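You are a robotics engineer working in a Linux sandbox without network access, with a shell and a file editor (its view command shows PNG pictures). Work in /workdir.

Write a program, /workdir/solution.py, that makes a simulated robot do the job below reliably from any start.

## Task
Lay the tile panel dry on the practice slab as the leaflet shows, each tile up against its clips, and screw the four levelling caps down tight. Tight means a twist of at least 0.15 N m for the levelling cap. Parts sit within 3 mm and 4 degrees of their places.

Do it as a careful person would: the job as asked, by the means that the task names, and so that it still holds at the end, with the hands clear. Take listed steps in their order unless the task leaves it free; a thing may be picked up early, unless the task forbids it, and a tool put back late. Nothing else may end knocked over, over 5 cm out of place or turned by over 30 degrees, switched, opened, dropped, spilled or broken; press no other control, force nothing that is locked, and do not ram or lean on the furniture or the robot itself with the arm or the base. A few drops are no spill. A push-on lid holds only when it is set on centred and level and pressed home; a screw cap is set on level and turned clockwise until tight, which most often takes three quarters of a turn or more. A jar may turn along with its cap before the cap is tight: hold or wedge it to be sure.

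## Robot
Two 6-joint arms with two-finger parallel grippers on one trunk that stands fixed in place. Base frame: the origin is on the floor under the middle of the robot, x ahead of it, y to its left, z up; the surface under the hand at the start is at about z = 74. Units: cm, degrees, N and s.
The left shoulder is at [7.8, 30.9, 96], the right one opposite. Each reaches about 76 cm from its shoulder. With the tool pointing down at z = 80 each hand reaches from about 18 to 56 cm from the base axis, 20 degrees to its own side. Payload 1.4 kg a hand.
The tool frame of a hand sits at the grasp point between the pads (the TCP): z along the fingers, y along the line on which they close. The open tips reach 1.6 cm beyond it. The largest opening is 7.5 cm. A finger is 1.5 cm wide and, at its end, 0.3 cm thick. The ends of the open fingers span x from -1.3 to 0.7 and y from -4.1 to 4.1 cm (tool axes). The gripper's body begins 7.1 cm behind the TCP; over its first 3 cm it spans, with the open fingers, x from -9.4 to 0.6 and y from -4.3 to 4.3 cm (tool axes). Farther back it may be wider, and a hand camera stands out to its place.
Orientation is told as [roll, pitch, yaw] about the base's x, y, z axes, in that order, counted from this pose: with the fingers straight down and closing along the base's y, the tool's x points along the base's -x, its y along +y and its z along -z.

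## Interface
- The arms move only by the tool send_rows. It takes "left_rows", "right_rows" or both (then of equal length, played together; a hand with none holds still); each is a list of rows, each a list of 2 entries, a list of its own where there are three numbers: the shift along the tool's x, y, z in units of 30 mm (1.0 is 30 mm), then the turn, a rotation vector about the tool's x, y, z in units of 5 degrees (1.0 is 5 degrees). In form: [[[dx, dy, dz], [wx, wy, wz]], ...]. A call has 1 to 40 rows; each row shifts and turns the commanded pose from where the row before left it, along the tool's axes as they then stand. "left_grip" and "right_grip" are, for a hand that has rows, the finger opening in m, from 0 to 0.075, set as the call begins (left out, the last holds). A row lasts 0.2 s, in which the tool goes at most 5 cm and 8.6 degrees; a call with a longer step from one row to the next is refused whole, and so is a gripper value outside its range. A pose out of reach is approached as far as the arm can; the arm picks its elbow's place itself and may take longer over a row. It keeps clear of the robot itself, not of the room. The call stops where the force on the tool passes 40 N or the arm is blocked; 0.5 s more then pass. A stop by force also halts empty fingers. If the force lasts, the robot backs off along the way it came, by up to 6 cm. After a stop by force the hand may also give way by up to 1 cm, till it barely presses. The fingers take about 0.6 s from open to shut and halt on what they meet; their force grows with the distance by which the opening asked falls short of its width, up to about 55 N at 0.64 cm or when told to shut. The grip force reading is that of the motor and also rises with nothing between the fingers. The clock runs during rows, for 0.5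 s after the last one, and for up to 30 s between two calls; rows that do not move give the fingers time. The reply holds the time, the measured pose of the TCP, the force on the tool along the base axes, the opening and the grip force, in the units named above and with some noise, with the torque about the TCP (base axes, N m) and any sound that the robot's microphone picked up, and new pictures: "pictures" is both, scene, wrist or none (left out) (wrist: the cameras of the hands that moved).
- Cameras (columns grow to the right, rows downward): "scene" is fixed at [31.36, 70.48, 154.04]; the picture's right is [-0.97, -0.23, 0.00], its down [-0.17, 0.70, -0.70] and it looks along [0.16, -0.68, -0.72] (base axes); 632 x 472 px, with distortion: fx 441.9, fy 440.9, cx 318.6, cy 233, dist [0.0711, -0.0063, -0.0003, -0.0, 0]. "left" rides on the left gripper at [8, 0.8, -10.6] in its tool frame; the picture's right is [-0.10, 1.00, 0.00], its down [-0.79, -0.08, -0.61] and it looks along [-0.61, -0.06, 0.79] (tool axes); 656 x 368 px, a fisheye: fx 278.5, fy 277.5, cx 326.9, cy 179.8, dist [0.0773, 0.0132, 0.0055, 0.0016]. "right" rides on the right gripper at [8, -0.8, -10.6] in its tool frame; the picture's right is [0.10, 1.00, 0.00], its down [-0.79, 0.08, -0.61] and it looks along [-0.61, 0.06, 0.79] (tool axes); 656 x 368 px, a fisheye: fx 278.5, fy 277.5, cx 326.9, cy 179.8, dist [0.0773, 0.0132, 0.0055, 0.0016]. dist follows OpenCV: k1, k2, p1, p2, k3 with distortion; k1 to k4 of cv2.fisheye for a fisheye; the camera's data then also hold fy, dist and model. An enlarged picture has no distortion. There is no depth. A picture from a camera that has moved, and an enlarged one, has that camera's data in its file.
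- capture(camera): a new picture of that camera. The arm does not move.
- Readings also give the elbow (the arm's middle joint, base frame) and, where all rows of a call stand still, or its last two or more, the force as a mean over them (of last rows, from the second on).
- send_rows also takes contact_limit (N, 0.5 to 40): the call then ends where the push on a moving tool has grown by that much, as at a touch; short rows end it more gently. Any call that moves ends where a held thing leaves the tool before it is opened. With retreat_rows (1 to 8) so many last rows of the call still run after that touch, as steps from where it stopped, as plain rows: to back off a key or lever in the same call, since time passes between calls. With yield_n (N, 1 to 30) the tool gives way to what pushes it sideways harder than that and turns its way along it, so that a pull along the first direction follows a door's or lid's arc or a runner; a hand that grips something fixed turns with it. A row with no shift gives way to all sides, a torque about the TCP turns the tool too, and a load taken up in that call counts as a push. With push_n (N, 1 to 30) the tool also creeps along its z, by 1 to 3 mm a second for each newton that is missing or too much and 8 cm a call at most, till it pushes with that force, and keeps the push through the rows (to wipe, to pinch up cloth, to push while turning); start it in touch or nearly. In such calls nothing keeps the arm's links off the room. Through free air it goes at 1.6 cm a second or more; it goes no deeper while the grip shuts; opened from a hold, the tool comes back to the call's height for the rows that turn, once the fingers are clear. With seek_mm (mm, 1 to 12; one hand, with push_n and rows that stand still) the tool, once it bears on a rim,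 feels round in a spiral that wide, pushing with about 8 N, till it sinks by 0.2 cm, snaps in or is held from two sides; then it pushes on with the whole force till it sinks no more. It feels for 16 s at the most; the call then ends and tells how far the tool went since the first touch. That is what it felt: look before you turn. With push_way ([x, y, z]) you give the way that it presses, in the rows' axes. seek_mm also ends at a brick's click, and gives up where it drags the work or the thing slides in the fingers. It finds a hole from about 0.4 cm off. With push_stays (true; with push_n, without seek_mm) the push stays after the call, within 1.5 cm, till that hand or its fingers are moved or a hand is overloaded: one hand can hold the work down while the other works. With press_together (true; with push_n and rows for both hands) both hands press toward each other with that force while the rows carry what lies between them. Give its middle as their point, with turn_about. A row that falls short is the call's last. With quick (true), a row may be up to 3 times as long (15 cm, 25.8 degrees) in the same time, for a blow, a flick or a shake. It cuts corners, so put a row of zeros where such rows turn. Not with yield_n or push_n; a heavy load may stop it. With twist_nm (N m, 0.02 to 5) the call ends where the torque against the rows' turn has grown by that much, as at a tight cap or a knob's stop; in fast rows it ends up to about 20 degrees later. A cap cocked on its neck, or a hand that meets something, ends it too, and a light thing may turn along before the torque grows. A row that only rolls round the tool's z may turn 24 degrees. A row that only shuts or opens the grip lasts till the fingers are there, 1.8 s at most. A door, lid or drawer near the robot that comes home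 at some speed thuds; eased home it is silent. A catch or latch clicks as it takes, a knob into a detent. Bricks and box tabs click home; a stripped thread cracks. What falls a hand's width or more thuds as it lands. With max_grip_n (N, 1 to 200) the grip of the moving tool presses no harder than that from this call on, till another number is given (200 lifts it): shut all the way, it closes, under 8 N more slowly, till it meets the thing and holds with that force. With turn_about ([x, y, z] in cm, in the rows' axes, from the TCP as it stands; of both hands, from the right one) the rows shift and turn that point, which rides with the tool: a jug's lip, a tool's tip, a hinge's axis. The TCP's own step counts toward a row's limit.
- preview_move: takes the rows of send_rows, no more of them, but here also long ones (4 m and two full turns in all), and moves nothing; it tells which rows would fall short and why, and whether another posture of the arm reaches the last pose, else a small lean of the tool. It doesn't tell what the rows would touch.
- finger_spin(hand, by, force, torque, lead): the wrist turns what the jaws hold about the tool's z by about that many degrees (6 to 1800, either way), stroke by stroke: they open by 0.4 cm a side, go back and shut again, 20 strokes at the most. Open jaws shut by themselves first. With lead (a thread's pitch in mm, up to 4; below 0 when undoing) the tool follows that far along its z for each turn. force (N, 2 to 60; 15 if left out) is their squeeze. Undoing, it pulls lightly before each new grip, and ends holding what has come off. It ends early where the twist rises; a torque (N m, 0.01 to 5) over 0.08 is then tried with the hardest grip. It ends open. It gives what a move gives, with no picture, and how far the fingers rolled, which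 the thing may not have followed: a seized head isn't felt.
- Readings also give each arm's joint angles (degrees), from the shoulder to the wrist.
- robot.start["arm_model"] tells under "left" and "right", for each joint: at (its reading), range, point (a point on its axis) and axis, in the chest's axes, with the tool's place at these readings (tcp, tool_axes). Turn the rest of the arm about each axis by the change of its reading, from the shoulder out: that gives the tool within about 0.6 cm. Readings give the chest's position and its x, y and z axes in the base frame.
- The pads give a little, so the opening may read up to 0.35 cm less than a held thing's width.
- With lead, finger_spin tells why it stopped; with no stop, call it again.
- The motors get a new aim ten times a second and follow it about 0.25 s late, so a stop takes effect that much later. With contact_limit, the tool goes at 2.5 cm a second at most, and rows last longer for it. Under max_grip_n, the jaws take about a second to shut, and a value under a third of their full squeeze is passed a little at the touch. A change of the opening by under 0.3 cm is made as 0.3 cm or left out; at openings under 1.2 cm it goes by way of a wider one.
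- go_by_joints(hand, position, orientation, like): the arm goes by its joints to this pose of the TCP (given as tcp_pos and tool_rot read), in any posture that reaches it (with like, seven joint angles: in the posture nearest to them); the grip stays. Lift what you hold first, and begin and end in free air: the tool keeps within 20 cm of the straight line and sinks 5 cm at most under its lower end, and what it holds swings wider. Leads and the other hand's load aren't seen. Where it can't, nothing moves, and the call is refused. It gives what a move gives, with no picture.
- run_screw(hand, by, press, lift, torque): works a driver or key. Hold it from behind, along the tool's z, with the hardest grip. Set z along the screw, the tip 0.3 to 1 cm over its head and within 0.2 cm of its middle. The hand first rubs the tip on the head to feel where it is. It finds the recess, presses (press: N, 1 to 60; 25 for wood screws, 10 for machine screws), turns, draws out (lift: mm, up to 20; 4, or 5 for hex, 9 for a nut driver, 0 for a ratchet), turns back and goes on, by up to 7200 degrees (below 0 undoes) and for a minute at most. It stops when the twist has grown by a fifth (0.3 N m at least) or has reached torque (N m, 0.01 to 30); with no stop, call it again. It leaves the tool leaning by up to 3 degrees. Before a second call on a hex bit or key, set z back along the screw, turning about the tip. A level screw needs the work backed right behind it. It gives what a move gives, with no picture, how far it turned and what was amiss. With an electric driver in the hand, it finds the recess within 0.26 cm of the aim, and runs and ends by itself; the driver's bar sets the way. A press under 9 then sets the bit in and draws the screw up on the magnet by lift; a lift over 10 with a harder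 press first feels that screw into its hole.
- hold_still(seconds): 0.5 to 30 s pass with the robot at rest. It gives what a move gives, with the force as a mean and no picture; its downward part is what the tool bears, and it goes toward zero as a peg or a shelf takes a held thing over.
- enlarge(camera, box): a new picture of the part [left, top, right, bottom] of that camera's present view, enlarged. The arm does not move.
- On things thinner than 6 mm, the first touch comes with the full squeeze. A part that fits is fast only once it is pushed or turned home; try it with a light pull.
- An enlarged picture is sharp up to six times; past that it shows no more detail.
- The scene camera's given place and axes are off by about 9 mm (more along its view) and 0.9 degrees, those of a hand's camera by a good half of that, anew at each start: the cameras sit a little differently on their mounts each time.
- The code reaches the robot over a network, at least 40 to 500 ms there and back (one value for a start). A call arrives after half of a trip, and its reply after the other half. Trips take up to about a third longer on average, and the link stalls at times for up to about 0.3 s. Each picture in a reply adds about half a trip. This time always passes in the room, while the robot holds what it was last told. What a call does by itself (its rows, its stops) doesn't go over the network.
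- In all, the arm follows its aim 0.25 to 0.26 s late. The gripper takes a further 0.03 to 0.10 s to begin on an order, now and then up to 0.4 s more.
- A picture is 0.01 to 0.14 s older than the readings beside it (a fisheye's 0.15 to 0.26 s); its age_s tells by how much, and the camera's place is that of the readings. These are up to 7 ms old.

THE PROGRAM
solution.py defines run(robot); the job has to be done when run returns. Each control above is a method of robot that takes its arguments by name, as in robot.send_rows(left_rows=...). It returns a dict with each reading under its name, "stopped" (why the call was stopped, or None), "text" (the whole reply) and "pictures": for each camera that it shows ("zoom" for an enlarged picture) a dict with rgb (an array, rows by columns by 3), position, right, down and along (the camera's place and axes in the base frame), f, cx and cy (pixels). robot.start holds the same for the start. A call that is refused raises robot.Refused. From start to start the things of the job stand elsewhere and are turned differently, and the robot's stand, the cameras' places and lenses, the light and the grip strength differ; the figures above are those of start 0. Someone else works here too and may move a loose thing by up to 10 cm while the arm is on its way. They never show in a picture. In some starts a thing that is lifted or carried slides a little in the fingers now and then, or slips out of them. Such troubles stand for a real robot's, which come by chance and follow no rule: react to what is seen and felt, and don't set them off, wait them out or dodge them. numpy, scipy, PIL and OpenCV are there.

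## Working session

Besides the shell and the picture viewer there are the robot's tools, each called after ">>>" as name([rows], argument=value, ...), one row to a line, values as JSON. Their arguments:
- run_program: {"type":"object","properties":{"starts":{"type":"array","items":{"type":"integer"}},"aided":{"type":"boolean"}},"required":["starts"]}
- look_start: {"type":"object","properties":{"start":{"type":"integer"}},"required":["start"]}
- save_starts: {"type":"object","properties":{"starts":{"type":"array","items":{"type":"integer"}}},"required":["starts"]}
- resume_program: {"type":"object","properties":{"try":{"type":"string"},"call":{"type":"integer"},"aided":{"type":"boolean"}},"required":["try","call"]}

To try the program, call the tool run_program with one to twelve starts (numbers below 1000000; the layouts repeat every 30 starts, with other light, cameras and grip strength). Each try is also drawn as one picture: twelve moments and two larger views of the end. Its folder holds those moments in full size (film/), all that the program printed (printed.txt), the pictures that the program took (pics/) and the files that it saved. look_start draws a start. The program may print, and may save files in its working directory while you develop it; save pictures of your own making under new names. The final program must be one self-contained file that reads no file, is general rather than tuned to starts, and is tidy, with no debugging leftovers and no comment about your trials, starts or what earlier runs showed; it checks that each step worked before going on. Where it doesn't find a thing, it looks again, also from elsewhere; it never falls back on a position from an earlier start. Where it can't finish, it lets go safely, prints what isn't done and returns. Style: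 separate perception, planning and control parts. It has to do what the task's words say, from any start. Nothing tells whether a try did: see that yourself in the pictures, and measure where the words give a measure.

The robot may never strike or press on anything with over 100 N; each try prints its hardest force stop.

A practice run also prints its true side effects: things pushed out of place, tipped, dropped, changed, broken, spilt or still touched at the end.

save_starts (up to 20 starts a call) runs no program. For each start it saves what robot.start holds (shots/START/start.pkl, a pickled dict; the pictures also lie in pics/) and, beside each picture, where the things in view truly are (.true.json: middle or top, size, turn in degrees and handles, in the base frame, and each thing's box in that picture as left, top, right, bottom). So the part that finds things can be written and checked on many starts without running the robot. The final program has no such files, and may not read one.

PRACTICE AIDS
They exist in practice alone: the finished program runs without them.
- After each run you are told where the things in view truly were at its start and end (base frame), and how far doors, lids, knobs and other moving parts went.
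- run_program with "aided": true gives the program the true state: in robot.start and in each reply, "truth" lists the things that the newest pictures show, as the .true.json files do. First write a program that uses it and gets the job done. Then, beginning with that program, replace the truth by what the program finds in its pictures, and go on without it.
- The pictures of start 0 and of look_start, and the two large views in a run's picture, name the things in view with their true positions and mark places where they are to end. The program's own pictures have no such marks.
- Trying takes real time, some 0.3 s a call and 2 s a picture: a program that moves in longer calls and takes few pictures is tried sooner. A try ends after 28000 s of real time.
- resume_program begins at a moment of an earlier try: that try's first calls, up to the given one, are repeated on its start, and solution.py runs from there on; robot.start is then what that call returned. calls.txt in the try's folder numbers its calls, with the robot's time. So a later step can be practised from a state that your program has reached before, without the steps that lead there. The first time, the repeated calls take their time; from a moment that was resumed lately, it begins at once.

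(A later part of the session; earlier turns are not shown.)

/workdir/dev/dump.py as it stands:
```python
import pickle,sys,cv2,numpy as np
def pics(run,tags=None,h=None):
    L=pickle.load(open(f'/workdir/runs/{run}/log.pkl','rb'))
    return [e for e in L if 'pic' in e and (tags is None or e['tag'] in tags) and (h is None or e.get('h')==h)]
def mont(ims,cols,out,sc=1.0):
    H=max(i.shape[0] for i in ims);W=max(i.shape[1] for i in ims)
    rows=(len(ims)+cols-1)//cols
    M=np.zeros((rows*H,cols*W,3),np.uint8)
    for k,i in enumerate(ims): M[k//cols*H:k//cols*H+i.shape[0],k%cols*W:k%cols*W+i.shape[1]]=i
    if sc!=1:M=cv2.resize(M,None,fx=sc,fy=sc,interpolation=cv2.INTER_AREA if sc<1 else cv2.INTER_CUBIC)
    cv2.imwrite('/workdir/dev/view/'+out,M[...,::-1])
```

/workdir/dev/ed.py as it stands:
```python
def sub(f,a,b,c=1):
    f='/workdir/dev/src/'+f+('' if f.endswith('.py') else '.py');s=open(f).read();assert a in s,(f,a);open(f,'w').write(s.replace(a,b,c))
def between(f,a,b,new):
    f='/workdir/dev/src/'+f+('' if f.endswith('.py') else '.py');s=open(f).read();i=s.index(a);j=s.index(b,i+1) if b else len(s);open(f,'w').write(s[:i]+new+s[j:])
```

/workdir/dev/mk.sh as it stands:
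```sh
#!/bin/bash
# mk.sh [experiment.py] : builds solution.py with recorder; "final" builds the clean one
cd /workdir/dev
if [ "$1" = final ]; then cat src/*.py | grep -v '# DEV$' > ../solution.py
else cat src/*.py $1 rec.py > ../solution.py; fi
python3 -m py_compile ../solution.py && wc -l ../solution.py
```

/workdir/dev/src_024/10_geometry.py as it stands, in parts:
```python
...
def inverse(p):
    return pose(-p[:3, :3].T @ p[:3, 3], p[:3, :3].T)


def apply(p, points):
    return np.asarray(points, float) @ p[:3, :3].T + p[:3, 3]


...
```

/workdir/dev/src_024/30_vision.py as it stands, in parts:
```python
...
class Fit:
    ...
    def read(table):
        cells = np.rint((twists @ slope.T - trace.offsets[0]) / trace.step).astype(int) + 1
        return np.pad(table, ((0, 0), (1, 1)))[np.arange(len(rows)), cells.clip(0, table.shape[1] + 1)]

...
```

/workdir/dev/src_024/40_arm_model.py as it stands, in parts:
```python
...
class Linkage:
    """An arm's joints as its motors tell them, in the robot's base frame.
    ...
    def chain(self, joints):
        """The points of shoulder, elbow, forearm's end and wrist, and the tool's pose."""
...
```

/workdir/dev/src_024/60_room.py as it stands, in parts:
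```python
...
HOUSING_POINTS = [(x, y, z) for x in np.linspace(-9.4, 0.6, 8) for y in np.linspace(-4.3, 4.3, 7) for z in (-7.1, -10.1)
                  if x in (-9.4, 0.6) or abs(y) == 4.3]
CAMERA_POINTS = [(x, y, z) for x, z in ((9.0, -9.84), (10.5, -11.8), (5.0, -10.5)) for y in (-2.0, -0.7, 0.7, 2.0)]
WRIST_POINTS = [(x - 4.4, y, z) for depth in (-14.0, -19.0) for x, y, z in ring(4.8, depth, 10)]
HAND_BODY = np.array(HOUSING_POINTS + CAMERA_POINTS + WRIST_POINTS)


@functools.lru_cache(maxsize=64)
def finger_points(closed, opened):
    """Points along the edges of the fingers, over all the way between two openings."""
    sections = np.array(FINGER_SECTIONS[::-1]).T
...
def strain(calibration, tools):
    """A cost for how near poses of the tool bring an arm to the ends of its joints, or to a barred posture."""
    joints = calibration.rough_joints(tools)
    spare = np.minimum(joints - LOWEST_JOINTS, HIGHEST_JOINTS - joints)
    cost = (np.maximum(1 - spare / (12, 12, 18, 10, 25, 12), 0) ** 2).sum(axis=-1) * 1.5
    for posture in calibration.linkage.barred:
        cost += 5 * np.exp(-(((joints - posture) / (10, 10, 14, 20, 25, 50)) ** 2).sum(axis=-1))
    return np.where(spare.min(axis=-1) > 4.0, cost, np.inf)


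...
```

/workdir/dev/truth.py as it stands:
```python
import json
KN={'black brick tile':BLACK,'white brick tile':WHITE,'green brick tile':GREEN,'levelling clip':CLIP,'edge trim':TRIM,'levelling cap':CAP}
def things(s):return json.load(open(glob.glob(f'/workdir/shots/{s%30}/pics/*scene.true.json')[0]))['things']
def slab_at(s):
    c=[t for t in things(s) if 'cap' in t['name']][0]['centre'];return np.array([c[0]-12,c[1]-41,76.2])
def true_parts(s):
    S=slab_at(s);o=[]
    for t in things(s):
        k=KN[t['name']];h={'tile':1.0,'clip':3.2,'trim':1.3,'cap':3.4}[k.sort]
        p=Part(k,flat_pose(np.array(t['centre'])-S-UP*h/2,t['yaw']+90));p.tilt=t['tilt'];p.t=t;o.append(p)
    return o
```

```bash
cd /workdir/dev; cat > t83.py <<'E'
exec(open('/workdir/dev/lib.py').read())
out,ok=pickle.load(open('/tmp/reach.pkl','rb'))
L={h:Linkage(1 if h=='left' else -1,(0,0,96)) for h in('left','right')}
rows=[]
seen=set()
for h,q in ok:
    k=(h,)+tuple((q/3).round())
    if k in seen:continue
    seen.add(k)
    pts,T=L[h].chain(q);B=apply(T,HAND_BODY);i=B[:,0].argmin()
    rows.append((B[i,0],h,q,B[i],pts[3],T[:3,3]))
rows.sort(key=lambda r:r[0])
m=np.array([r[0] for r in rows]);print(len(m),[(t,int((m<t).sum())) for t in (10,12,14,15,16,17,18,20,22)])
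for r in rows[:130:3]:print(r[1][0],r[2].round(0),'B',r[3].round(0),'wrist',r[4].round(0),'tcp',r[5].round(0))
E
python3 t83.py; grep -n "green\|STOPPED" /workdir/runs/020_start131/log.txt | cut -c1-180 | head -40
```

```text
24135 [(10, 4), (12, 11), (14, 48), (15, 67), (16, 88), (17, 105), (18, 151), (20, 374), (22, 678)]
l [ 38. -19. 141.  53. 107.  76.] B [ 9. 12. 96.] wrist [ 20.  19. 106.] tcp [21. 19. 88.]
l [ 36. -17. 134.  56. 101.  -2.] B [ 10.  26. 101.] wrist [ 22.  19. 108.] tcp [22. 23. 91.]
l [ 32. -11. 144.  40. 100.  -6.] B [11. 28. 96.] wrist [ 23.  19. 102.] tcp [22. 24. 85.]
l [ 35. -30. 154.  39. 100. -30.] B [11. 34. 95.] wrist [ 18.  22. 103.] tcp [21. 25. 86.]
r [ 77.  54.  54.  44. 102. -14.] B [ 12.  22. 104.] wrist [ 17.  21. 103.] tcp [23. 23. 87.]
l [ 39. -27. 153.  40. 103. -32.] B [ 13.  20. 104.] wrist [ 18.  20. 103.] tcp [22. 25. 87.]
r [ 77.  56.  53.  45. 102. -14.] B [ 13.  22. 103.] wrist [ 18.  21. 101.] tcp [23. 23. 85.]
l [ 22. -35. 162.  29.  80. -54.] B [ 13.  26. 101.] wrist [ 18.  25. 101.] tcp [22. 24. 84.]
l [ 14. -36. 160.  36.  78. -52.] B [13. 38. 92.] wrist [ 18.  27. 102.] tcp [22. 26. 85.]
r [ 76.  56.  54.  44. 101. -15.] B [ 13.  22. 102.] wrist [ 18.  21. 101.] tcp [23. 23. 85.]
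l [ 35. -24. 158.  30.  98. -59.] B [ 13.  20. 101.] wrist [ 18.  21. 100.] tcp [24. 25. 85.]
l [ 22. -27. 166.  18.  78. -69.] B [13. 24. 99.] wrist [19. 25. 98.] tcp [24. 23. 82.]
l [ 36. -21. 157.  29. 102. -35.] B [ 13.  21. 101.] wrist [ 19.  21. 100.] tcp [23. 25. 84.]
l [ 45.  -1. 156.  20. 113. -47.] B [14. 19. 96.] wrist [19. 17. 95.] tcp [24. 25. 81.]
l [ 14. -31. 163.  28.  74. -76.] B [ 14.  26. 101.] wrist [ 19.  27. 100.] tcp [23. 25. 83.]
l [ 50.   4. 149.  26. 112. -40.] B [14. 15. 97.] wrist [19. 14. 96.] tcp [24. 23. 81.]
l [-41.   4. 123.  42.  83. -41.] B [14. 47. 97.] wrist [ 28.  48. 105.] tcp [27. 49. 88.]
r [-19.  13. 144.  16.  88.  -5.] B [ 14. -36.  88.] wrist [ 29. -38.  94.] tcp [ 26. -37.  77.]
r [-19.   7. 142.  25.  88.  -5.] B [ 14. -36.  91.] wrist [ 29. -38.  97.] tcp [ 26. -37.  80.]
l [ 34. -15. 160.  18.  98. -60.] B [14. 20. 98.] wrist [19. 21. 98.] tcp [25. 25. 82.]
l [ 43.   5. 155.  15. 117. -48.] B [15. 18. 95.] wrist [20. 17. 94.] tcp [26. 26. 80.]
r [ 75.  58.  60.  36. 100. -17.] B [15. 21. 99.] wrist [20. 20. 97.] tcp [25. 23. 81.]
r [-18.   8. 140.  26.  89.  -5.] B [ 15. -36.  91.] wrist [ 29. -37.  97.] tcp [ 27. -37.  80.]
r [ 10.  -4. 132.  46.  91.  15.] B [ 15. -26.  98.] wrist [ 30. -26. 105.] tcp [ 27. -25.  88.]
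r [-24.   0. 127.  47.  86. -18.] B [ 15. -41.  98.] wrist [ 30. -40. 105.] tcp [ 27. -40.  88.]
r [ 39.  10. 116.  50.  95.  44.] B [ 15. -12.  99.] wrist [ 30. -11. 105.] tcp [ 27. -11.  88.]
r [ 38.  10. 116.  49.  95.  44.] B [ 16. -12.  98.] wrist [ 30. -11. 105.] tcp [ 27. -11.  88.]
r [-23.  11. 136.  26.  89. -19.] B [ 16. -41.  91.] wrist [ 30. -40.  97.] tcp [ 28. -40.  80.]
r [-22.  18. 138.  19.  89. -19.] B [ 16. -41.  88.] wrist [ 30. -40.  94.] tcp [ 27. -40.  77.]
l [ 18.  12. 145.  11. 101.  36.] B [16. 20. 86.] wrist [29. 22. 95.] tcp [29. 23. 77.]
r [-22.  12. 135.  27.  90. -18.] B [ 16. -41.  91.] wrist [ 31. -40.  97.] tcp [ 28. -40.  80.]
r [-42.  13. 109.  50.  84. -43.] B [ 17. -50.  99.] wrist [ 31. -52. 106.] tcp [ 29. -52.  89.]
r [ 43.   5. 152. -15. 118.  32.] B [ 17. -12.  82.] wrist [ 24. -14.  96.] tcp [ 33. -13.  82.]
r [ 21.  13. 150.  -8.  97.  20.] B [ 17. -23.  83.] wrist [ 28. -22.  93.] tcp [ 31. -21.  76.]
l [  8.  -2. 118.  62.  91.   7.] B [ 17.  25. 104.] wrist [ 32.  26. 110.] tcp [28. 27. 93.]
r [  8.  -2. 118.  62.  90.  12.] B [ 17. -27. 104.] wrist [ 32. -27. 110.] tcp [ 28. -26.  93.]
l [ 32.   8. 110.  60.  91.  30.] B [ 17.  12. 103.] wrist [ 32.  14. 109.] tcp [28. 14. 92.]
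r [ 21.   1. 146.   7.  98.  19.] B [ 17. -19.  88.] wrist [ 28. -22.  98.] tcp [ 32. -21.  82.]
r [ 19.  -0. 116.  58.  90.  22.] B [ 17. -22. 103.] wrist [ 32. -21. 110.] tcp [ 29. -20.  93.]
l [  1.  -2. 119.  60.  88.  -1.] B [ 17.  28. 104.] wrist [ 32.  30. 109.] tcp [29. 29. 92.]
l [-23.   3. 113.  61.  89. -25.] B [ 17.  40. 104.] wrist [ 32.  41. 110.] tcp [29. 41. 93.]
l [-23.   4. 111.  64.  91. -25.] B [ 18.  40. 105.] wrist [ 32.  41. 110.] tcp [28. 42. 93.]
l [  2.  -2. 119.  59.  88.   0.] B [ 18.  27. 103.] wrist [ 32.  29. 109.] tcp [29. 29. 92.]
r [  3.   3. 141.  19.  90.   8.] B [ 18. -29.  90.] wrist [ 31. -29.  99.] tcp [ 31. -28.  82.]
157:#282 the green tile in the far row at y = -10: right [-12.4 -23.7   0.9] yaw-2 t20 r0 cost 0.6 lean 0
197:#353 the green tile in the far row at y = 10: left [ 2.2 32.1  0.6] yaw-0 t-1 r-0 cost 0.7 lean 1
241:#435 the green tile in the near row at y = 10: left [-10.5  40.1   0.6] yaw-0 t-1 r-0 cost 0.7 lean 1
261:#471 STOPPED in serve: out of reach
263:#476 STOPPED in serve: out of reach
265:#481 STOPPED in serve: out of reach
267:#486 STOPPED in serve: out of reach
269:#491 STOPPED in serve: out of reach
272:#497 the green tile in the near row at y = -10: left [-19.   23.3   0.5] yaw-92 t-16 r20 cost 3.6 lean 20
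344:#621 review the green tile in the far row at y = 10
350:#636 review the green tile in the near row at y = 10
358:#652 review the green tile in the far row at y = -10
364:#667 review the green tile in the near row at y = -10
421:#819 review the green tile in the far row at y = -10
423:#822 review the green tile in the near row at y = -10
429:#831 review the green tile in the far row at y = 10
431:#836 review the green tile in the near row at y = 10
```

```bash
cd /workdir/dev; cat >> t83.py <<'E'
print('----')
rows.sort(key=lambda r:r[4][0]);m=np.array([r[4][0] for r in rows]);print([(t,int((m<t).sum())) for t in (19,20,21,22,23,24,25,26,27)])
for r in [r for r in rows if 21<r[4][0]<26][::3]:print(r[1][0],r[2].round(0),'B',r[3].round(0),'wrist',r[4].round(0),'tcp',r[5].round(0))
E
python3 t83.py | sed -n '/----/,$p'; sed -n 258,300p /workdir/runs/020_start131/log.txt | cut -c1-160
```

```text
----
[(19, 34), (20, 44), (21, 47), (22, 51), (23, 56), (24, 61), (25, 64), (26, 72), (27, 87)]
l [ 41.  15. 155.   4. 117. -50.] B [16. 18. 92.] wrist [21. 17. 91.] tcp [27. 26. 78.]
l [ 36. -17. 134.  56. 101.  -2.] B [ 10.  26. 101.] wrist [ 22.  19. 108.] tcp [22. 23. 91.]
l [ 32. -11. 144.  40. 100.  -6.] B [11. 28. 96.] wrist [ 23.  19. 102.] tcp [22. 24. 85.]
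r [ 59.  38. 135. -49. 139. -44.] B [19. -1. 86.] wrist [23. -1. 89.] tcp [38. -4. 82.]
r [ 39.  -7. 150.  -2. 116.  30.] B [ 17. -13.  87.] wrist [ 24. -15. 101.] tcp [ 33. -15.  86.]
r [ 43.  38. 153. -67. 125. -50.] B [ 20. -13.  84.] wrist [ 25. -13.  88.] tcp [ 39. -16.  79.]
r [-38.  -5. 128.  49.  83. -38.] B [ 11. -47.  99.] wrist [ 25. -45. 106.] tcp [ 24. -45.  89.]
r [ 38.  19. 152. -32. 115.  28.] B [ 19. -12.  78.] wrist [ 26. -15.  92.] tcp [ 35. -14.  77.]
r [ 38.  10. 151. -23. 114.  28.] B [ 19. -12.  81.] wrist [ 26. -15.  95.] tcp [ 35. -14.  81.]
   #466 inspect None [0.74] [-0.06 -0.03  0.09 -0.23 -0.4  -0.13] sd [0.05 0.01 0.04 0.33 0.23 0.4 ] True True
   #469 inspect -80 [0.83 0.94] [ 0.07 -0.05  0.06 -0.26 -0.19 -0.09] sd [0.01 0.02 0.03 0.23 0.26 0.11] True True
-- #469 t 782 real 978 cpu 88
#471 STOPPED in serve: out of reach
-- #474 t 789 real 981 cpu 88
#476 STOPPED in serve: out of reach
-- #479 t 796 real 985 cpu 89
#481 STOPPED in serve: out of reach
-- #484 t 802 real 989 cpu 89
#486 STOPPED in serve: out of reach
-- #489 t 809 real 993 cpu 89
#491 STOPPED in serve: out of reach
-- #494 t 815 real 996 cpu 89
   #497 hover credit 0.77 [-18.68  20.51  -0.77] True
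#497 the green tile in the near row at y = -10: left [-19.   23.3   0.5] yaw-92 t-16 r20 cost 3.6 lean 20
   at 0 [ 0.17 -0.15  0.06 -0.25 -0.1  -0.11]
   width 4.95 5.0
   #502 grip True  [-0.1  -0.05 -0.07 -0.33 -0.04  0.96] True
   #505 grip True  [-0.02  0.01 -0.01  0.03 -0.47 -0.03] True
  #505 put True [-6.5 -7.6  2.3] yaw-89 t-15 r14 1.7 [-0.  0.  0.]
   hover [ 0.06 -0.63  0.   -1.04 -0.69 -0.53]
   level 1.0 rise 0.03 [-0.09  0.02  0.01 -0.16  0.04 -0.15]
   level -0.2 rise 0.40 [ 0.25 -0.28  0.31 -0.84 -0.5   0.15]
   slide [-0.   0.  -1.2] miss [ 0.22 -0.13  0.17] [-0.44 -0.34  0.19]
   slide [-0.   0.  -1.2] miss [ 0.24 -0.11  0.17] [-0.39 -0.42  0.2 ]
   #511 grip True  [ 0.    0.02 -0.03 -0.1  -0.29 -0.1 ] True
   seen [ 0.34 -0.09  0.24 -0.72 -0.62  0.25]
   #517 inspect None [0.99] [-0.37 -0.15  0.04 -0.04  0.77 -0.32] sd [0.03 0.03 0.11 0.71 1.67 0.18] False True
  #517 push 0.39 ('left', '[-9.4 -9.4  1.9] yaw-0 t27 r0', np.float64(0.7))
   at 0 [ 0.09 -0.07  0.15 -0.31 -0.17  0.15]
   pushed 1.0 [-0.06  0.23 -0.05  0.59  0.33  0.15]
   #528 inspect None [0.69] [-0.52 -0.14  0.41  0.2   0.53  0.33] sd [0.23 0.04 0.16 0.46 0.55 0.6 ] False False
   #533 inspect -80 [0.71 0.99] [ 0.05 -0.04  0.05  0.06 -0.37  0.16] sd [0.01 0.02 0.03 0.25 0.27 0.11] True True
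-- #533 t 872 real 1056 cpu 95
   #538 hover credit 0.94 [11.9  29.07  0.82] True
#538 the cap at x = 3, y = -5: left [11.5 29.1  2.2] yaw2 t30 r0 cost 0.2 lean 0
   at 0 [ 0.01 -0.01  0.15 -0.15  0.05  0.18]
   width 2.57 2.6
   #543 grip True  [ 0.07 -0.01  0.01  0.   -0.06 -0.08] True
   #546 grip True  [ 0.01  0.01 -0.   -0.02  0.47  0.03] True
  #546 put True [ 2.5 -4.9  5.5] yaw-65 t30 r0 0.0 [0. 0. 0.]
   hover [-0.24  0.07 -0.15  0.39  1.01 -0.22]
   level 0.7 rise -0.02 [-0.09  0.01 -0.02 -0.04  0.2   0.09]
```

```bash
cd /workdir/dev; PYTHONPATH=. python3 - <<'E'
from ed import *
sub('60_room','''HAND_BODY = np.array(HOUSING_POINTS + CAMERA_POINTS + WRIST_POINTS)
''','''HAND_BODY = np.array(HOUSING_POINTS + CAMERA_POINTS + WRIST_POINTS)

# The wrist, the housing's back and the camera, and how far ahead of the base each has to stay to clear the trunk.
REAR_POINTS = np.array([(-4.4, 0.0, -16.6, 1.0), (-9.4, 0.0, -10.1, 1.0), (10.5, 0.0, -11.8, 1.0)])
TRUNK_CLEARANCES = np.array([23.0, 15.0, 15.0])
''')
sub('60_room','''    """A cost for how near poses of the tool bring an arm to the ends of its joints, or to a barred posture."""''','''    """A cost for how near poses of the tool bring an arm to its joints' ends, the trunk or a barred posture."""''')
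sub('60_room','''    for posture in calibration.linkage.barred:''','''    ahead = inverse(calibration.base)[0] @ tools @ REAR_POINTS.T
    cost += (np.maximum(TRUNK_CLEARANCES - ahead, 0).max(axis=-1) / 1.5) ** 2
    for posture in calibration.linkage.barred:''')
E
grep -n "strain(" src/*.py; cat mock.py | head -60
```

```text
src/60_room.py:101:def strain(calibration, tools):
src/60_room.py:122:    costs = strain(calibration, np.array(tools)) + ((np.array(options) / (30, 18, 6)) ** 2).sum(axis=1)
src/64_routes.py:26:    costs = np.maximum(strain(calibration, tools), strain(calibration, pick_hover(tools))) + tools[..., 2, 1] ** 2
src/64_routes.py:35:    costs = strain(calibration, tools).max(axis=-1)
src/66_pushes.py:34:        cost = (strain(arm.calibration, np.array([start, shifted(start, UP * 3), shifted(tool, direction * 1.5)])).max()
src/66_pushes.py:87:        costs = np.maximum(strain(arm.calibration, tools), strain(arm.calibration, hovers))
# logic test: ideal robot, fake vision, injected faults.  python3 mock.py START FAULTRATE [v]
exec(open('/workdir/dev/lib.py').read());exec(open('/workdir/dev/truth.py').read())
import random,io,traceback,collections
def desc(T):return ''
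class R_:
    n=0
    def note(s,**k):pass
    def checkpoint(s,j):pass
REC=R_()
Lag.lead=lambda s,*a:np.zeros(6);Lag.learn=lambda s,*a:None
Arm.give=lambda s,*a:np.zeros(6)
PL=[p for st in leaflet_steps() for p in st]
class Mock:
    class Refused(Exception):pass
    def __init__(s,start,f):
        s.f=f;s.S=slab_at(start);s.P=true_parts(start);s.t=0;s.cnt=collections.Counter()
        while sum(p.kind is CAP for p in s.P)<4:s.P.append(Part(CAP,flat_pose((12,41-6*sum(p.kind is CAP for p in s.P),-1))))
        s.st=pickle.load(open(f'/workdir/shots/{start%30}/start.pkl','rb'))
        s.L={h:Linkage(1 if h=='left' else -1,s.st['chest position']) for h in('left','right')}
        s.T={h:read_pose(s.st,h) for h in s.L};s.w={h:7.5 for h in s.L};s.held={h:None for h in s.L}
        s.start=dict(s.st,**s.reply())
        s.start['pictures']=s.st['pictures']
    def work(s,h):return shifted(s.T[h],-s.S)
    def reply(s,stopped=None):
        r=dict(stopped=stopped,text='',pictures={'left':None,'right':None})
        for h in s.L:
            T=s.T[h];r[h+'_tcp_pos']=T[:3,3].copy();r[h+'_tool_rot']=Rotation.from_matrix(T[:3,:3]@FINGERS_DOWN).as_euler('xyz',degrees=True)
            r[h+'_joint angles']=np.insert(s.L[h].joints(T),2,0);r[h+'_grip_width']=s.w[h];r[h+'_contact_force']=r[h+'_moment']=[0,0,0]
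        return r
    def luck(s,p,name):
        x=random.random()<p*s.f;s.cnt[name]+=x;return x
    def drop(s,h,wild=False):
        p=s.held[h][0];s.held[h]=None
        for pl in PL:
            if pl.kind is p.kind and not wild:
                e=pl.error(p)
                if norm(e[:2])<1.0 and e[2]<1.6:
                    p.pose=flat_pose(pl.pose[:3,3]+(UP*max(e[2],0) if p.kind is CAP else 0)+(pl.outward*e[0]*pl.outward[0] if pl.outward is not None else 0))
                    if s.luck(.15,'misseat') and not getattr(p,'spun',0)>100:p.pose=shifted(p.pose,(.0,.5,.2))
                    return
        c=p.centre+(np.r_[np.random.randn(2)*2,0] if wild else 0)
        z=Terrain([q for q in s.P if q is not p]).heights(c[None])[0]
        p.pose=flat_pose((*c[:2],min(z,1.0)),yaw_of(p.pose))
    def send_rows(s,**k):
        h='left' if 'left_rows' in k else 'right';rows=k[h+'_rows'];REC.n+=1;s.t+=.2*len(rows)+.9
        assert 1<=len(rows)<=40
        if s.luck(.002,'refused'):raise s.Refused('mock')
        g=k.get(h+'_grip')
        if g is not None:
            assert 0<=g<=.075;g*=100
            if s.held[h] and g>s.w[h]:s.drop(h)
            if not s.held[h]:
                s.w[h]=g;W=s.work(h);mid=apply(W,(0,0,.8))
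                p=min(s.P,key=lambda p:p.distance(mid[None])[0])
                if g==0 and p.distance(mid[None])[0]<.5 and not s.luck(.08,'miss'):
                    pts=apply(inverse(W)@p.pose,p.kind.shape.skin[0]);pts=pts[(abs(pts[:,0])<1.2)&(pts[:,2]<1.4)&(pts[:,2]>-1)]
                    s.w[h]=np.ptp(pts[:,1])-.1 if len(pts) else 0;s.held[h]=(p,inverse(W)@p.pose)
        for d,w in rows:
            assert norm(d)*3<=5.0 and norm(w)*5<=8.6
            if norm(d)>.01 and s.luck(.0006,'force'):return s.reply('the force passed 40 N')
```

```bash
cd /workdir/dev; nproc; (for s in 11 3 20 24; do (timeout 500 python3 mock.py $s 1.5 2>&1 | tail -3 | cut -c1-300 | sed "s/^/$s: /") & done; wait); ./mk.sh final; python3 lint.py ../solution.py
```

```text
2
20: 20 calls 10 robot s 22 cpu 1 {'noslab': 4} BAD ['the edge trim at y = 16', 'the edge trim at y = -16', 'the clip at x = 3, y = 5', 'the clip at x = 3, y = -5', 'the clip at x = -3, y = 5', 'the clip at x = -3, y = -5', 'the white tile in the middle row at y = 10', 'the black tile in the middle row a
11: 11 calls 769 robot s 1585 cpu 75 {'force': 3, 'unanch': 11, 'refused2': 1, 'miss': 1, 'slip': 1, 'misseat': 3, 'badpush': 6} BAD ['the green tile in the near row at y = -10', 'the cap at x = 3, y = 5', 'the cap at x = 3, y = -5', 'the cap at x = -3, y = 5', 'the cap at x = -3, y = -5'] caps [np.floa
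24: 24 calls 1656 robot s 4434 cpu 89 {'refused': 1, 'force': 6, 'nudge': 10, 'unanch': 17, 'refused2': 19, 'miss': 31, 'slip': 1, 'misseat': 38, 'badpush': 6, 'drag': 4} BAD [] caps [np.float64(-7.31), np.float64(-6.14), np.float64(-0.34), np.float64(-0.27)] ['The panel is laid and its caps are tight.'
3: 3 calls 1337 robot s 3255 cpu 95 {'refused': 3, 'force': 6, 'nudge': 10, 'unanch': 20, 'refused2': 7, 'miss': 15, 'slip': 4, 'misseat': 25, 'drag': 1} BAD [] caps [np.float64(-0.32), np.float64(-0.18), np.float64(0.0), np.float64(-0.31)] ['The panel is laid and its caps are tight.', '']
2887 ../solution.py
look 2880 print("Not done: " + "; ".join(faults) + "." if faults else "The panel is laid and its caps are tigh
Counter({100: 148, 110: 92, 120: 10})
```

```bash
cd /workdir/dev; sed -n 60,200p mock.py | tail -25; timeout 500 python3 mock.py 11 0 v 2>&1 | grep -v "^ " | cut -c1-200 | tail -50
```

```text
def find_in_hand(kind,guess,look,others):
    for h in M.held:
        if M.held[h]:
            p=M.held[h][0];return min(p.pose@symmetries(kind),key=lambda T:norm(T-guess)),False
    return None,False
_push=Hands.push
def push(h,pu,d):
    _push(h,pu,d);c=apply(pu.tool,(0,0,1))+pu.direction*3
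    p=min(M.P,key=lambda p:norm(p.centre-c))
    if not M.luck(.2,'badpush'):p.pose=shifted(p.pose,pu.direction*d)
Hands.push=push
_screw=Hands.screw
def screw(h,st,ht):
    r=_screw(h,st,ht)
    if M.luck(.2,'drag'):
        p=min((p for p in M.P if p.kind.sort=='tile' and abs(p.centre[0])>3),key=lambda p:norm(p.centre-st.foot));p.pose=shifted(p.pose,X_AXIS*np.sign(p.centre[0])*.4)
    return r
Hands.screw=screw
st=int(sys.argv[1]);random.seed(st);np.random.seed(st);M=Mock(st,float(sys.argv[2]));t0=time.time();buf=io.StringIO()
try:
    with contextlib.redirect_stdout(sys.stdout if len(sys.argv)>3 else buf):run(M)
except Exception:traceback.print_exc()
open(f'/tmp/mock{st}.txt','w').write(buf.getvalue())
bad=[pl.name for pl in PL if not any(q.kind is pl.kind and pl.admits(q) for q in M.P)]
print(st,'calls',REC.n,'robot s %.0f cpu %.0f'%(M.t,time.time()-t0),dict(+M.cnt),'BAD',bad,'caps',[round((1-p.pose[2,3])*24,2) for p in M.P if p.kind is CAP],buf.getvalue()[-200:].split('\n')[-2:])
#41 the edge trim at y = 16: right  cost 2.0 lean 0
#67 the edge trim at y = -16: right  cost 0.0 lean 0
#90 the clip at x = 3, y = 5: right  cost 0.0 lean 0
#107 the clip at x = 3, y = -5: right  cost 0.0 lean 0
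#125 the clip at x = -3, y = 5: right  cost 0.0 lean 0
#142 the clip at x = -3, y = -5: right  cost 0.0 lean 0
#161 the white tile in the middle row at y = 10: left  cost 0.0 lean 0
#182 the black tile in the middle row at y = 0: right  cost 0.0 lean 0
#203 the white tile in the middle row at y = -10: left  cost 0.0 lean 0
#222 the green tile in the far row at y = 10: left  cost 0.5 lean 0
#250 the white tile in the far row at y = 0: left  cost 0.5 lean 0
#280 the green tile in the far row at y = -10: right  cost 0.5 lean 0
#309 the green tile in the near row at y = 10: left  cost 0.5 lean 0
#338 the white tile in the near row at y = 0: right  cost 0.5 lean 0
#367 the green tile in the near row at y = -10: left  cost 0.5 lean 0
#395 the cap at x = 3, y = -5: left  cost 0.1 lean 0
#412 the cap at x = -3, y = -5: left  cost 0.1 lean 0
#428 the cap at x = 3, y = 5: left  cost 0.0 lean 0
#445 the cap at x = -3, y = 5: left  cost 0.1 lean 0
#459 review the green tile in the far row at y = 10
#461 review the green tile in the near row at y = 10
#463 review the white tile in the far row at y = 0
#466 review the white tile in the near row at y = 0
#468 review the green tile in the far row at y = -10
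#470 review the green tile in the near row at y = -10
#472 tighten the cap at x = -3, y = -5: left 180  cost 1.0 h 1.15
#519 tighten the cap at x = -3, y = 5: left 180  cost 1.0 h 1.15
#566 tighten the cap at x = 3, y = 5: left 180  cost 1.0 h 1.15
#613 tighten the cap at x = 3, y = -5: right 150  cost 1.3 h 1.15
#667 review the edge trim at y = -16
#671 review the green tile in the far row at y = -10
#673 review the green tile in the near row at y = -10
#675 review the white tile in the far row at y = 0
#677 review the white tile in the near row at y = 0
#679 review the green tile in the far row at y = 10
#683 review the green tile in the near row at y = 10
#685 review the edge trim at y = 16
The panel is laid and its caps are tight.
11 calls 690 robot s 1846 cpu 43 {} BAD [] caps [np.float64(-0.2), np.float64(-0.25), np.float64(-0.34), np.float64(-0.27)] ['']
```

```bash
cd /workdir/dev; grep -v "^ " /tmp/mock11.txt | cut -c1-200 | tail -40; cat truth.py | head -40
```

```text
import json
KN={'black brick tile':BLACK,'white brick tile':WHITE,'green brick tile':GREEN,'levelling clip':CLIP,'edge trim':TRIM,'levelling cap':CAP}
def things(s):return json.load(open(glob.glob(f'/workdir/shots/{s%30}/pics/*scene.true.json')[0]))['things']
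def slab_at(s):
    c=[t for t in things(s) if 'cap' in t['name']][0]['centre'];return np.array([c[0]-12,c[1]-41,76.2])
def true_parts(s):
    S=slab_at(s);o=[]
    for t in things(s):
        k=KN[t['name']];h={'tile':1.0,'clip':3.2,'trim':1.3,'cap':3.4}[k.sort]
        p=Part(k,flat_pose(np.array(t['centre'])-S-UP*h/2,t['yaw']+90));p.tilt=t['tilt'];p.t=t;o.append(p)
    return o
```

```bash
cd /workdir/dev; timeout 500 python3 mock.py 11 1.5 | cut -c1-200; grep -v "^   " /tmp/mock11.txt | cut -c1-200 | tail -45
```

```text
11 calls 769 robot s 1585 cpu 46 {'force': 3, 'unanch': 11, 'refused2': 1, 'miss': 1, 'slip': 1, 'misseat': 3, 'badpush': 6} BAD ['the green tile in the near row at y = -10', 'the cap at x = 3, y = 5'
#668 review the green tile in the far row at y = -10
#670 review the white tile in the near row at y = 0
#672 no pick for the green tile in the near row at y = -10 [ -2.56 -10.79   0.5 ] 0.0 0.9
#672 looking for green tile [ -2.56 -10.79   0.5 ]
#674 review the edge trim at y = -16
#678 review the white tile in the middle row at y = -10
#680 review the green tile in the far row at y = -10
#682 review the white tile in the near row at y = 0
#684 no pick for the green tile in the near row at y = -10 [ -2.56 -10.79   0.5 ] 0.0 0.9
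#684 looking for green tile [ -2.56 -10.79   0.5 ]
#686 review the edge trim at y = -16
#691 review the white tile in the middle row at y = -10
#693 review the green tile in the far row at y = -10
#695 review the white tile in the near row at y = 0
#697 no pick for the green tile in the near row at y = -10 [ -2.56 -10.79   0.5 ] 0.0 0.9
#697 looking for green tile [ -2.56 -10.79   0.5 ]
#699 review the edge trim at y = -16
#703 review the white tile in the middle row at y = -10
#705 review the green tile in the far row at y = -10
#707 review the white tile in the near row at y = 0
#710 no pick for the green tile in the near row at y = -10 [ -2.56 -10.79   0.5 ] 0.0 0.9
#710 looking for green tile [ -2.56 -10.79   0.5 ]
#712 review the edge trim at y = -16
#716 review the white tile in the middle row at y = -10
#718 review the green tile in the far row at y = -10
#720 review the white tile in the near row at y = 0
#722 no pick for the green tile in the near row at y = -10 [ -2.56 -10.79   0.5 ] 0.0 0.9
#722 looking for green tile [ -2.56 -10.79   0.5 ]
#724 review the edge trim at y = -16
#728 review the white tile in the middle row at y = -10
#731 review the green tile in the far row at y = -10
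#733 review the white tile in the near row at y = 0
#737 no pick for the green tile in the near row at y = -10 [ -2.56 -10.79   0.5 ] 0.0 0.9
#737 looking for green tile [ -2.56 -10.79   0.5 ]
#739 review the edge trim at y = -16
#743 review the white tile in the middle row at y = -10
#747 review the green tile in the far row at y = -10
#749 review the white tile in the near row at y = 0
#752 no pick for the green tile in the near row at y = -10 [ -2.56 -10.79   0.5 ] 0.0 0.9
#752 looking for green tile [ -2.56 -10.79   0.5 ]
#754 review the edge trim at y = -16
#758 review the white tile in the middle row at y = -10
#760 review the green tile in the far row at y = -10
#764 review the white tile in the near row at y = 0
Not done: the green tile in the near row at y = -10 is not in place; the cap at x = 3, y = 5 is not in place; the cap at x = 3, y = -5 is not in place; the cap at x = -3, y = 5 is not in place; the ca
```

```bash
cd /workdir/dev; rm -rf src_025; cp -r src src_025; ./mk.sh
```

```text
2983 ../solution.py
```

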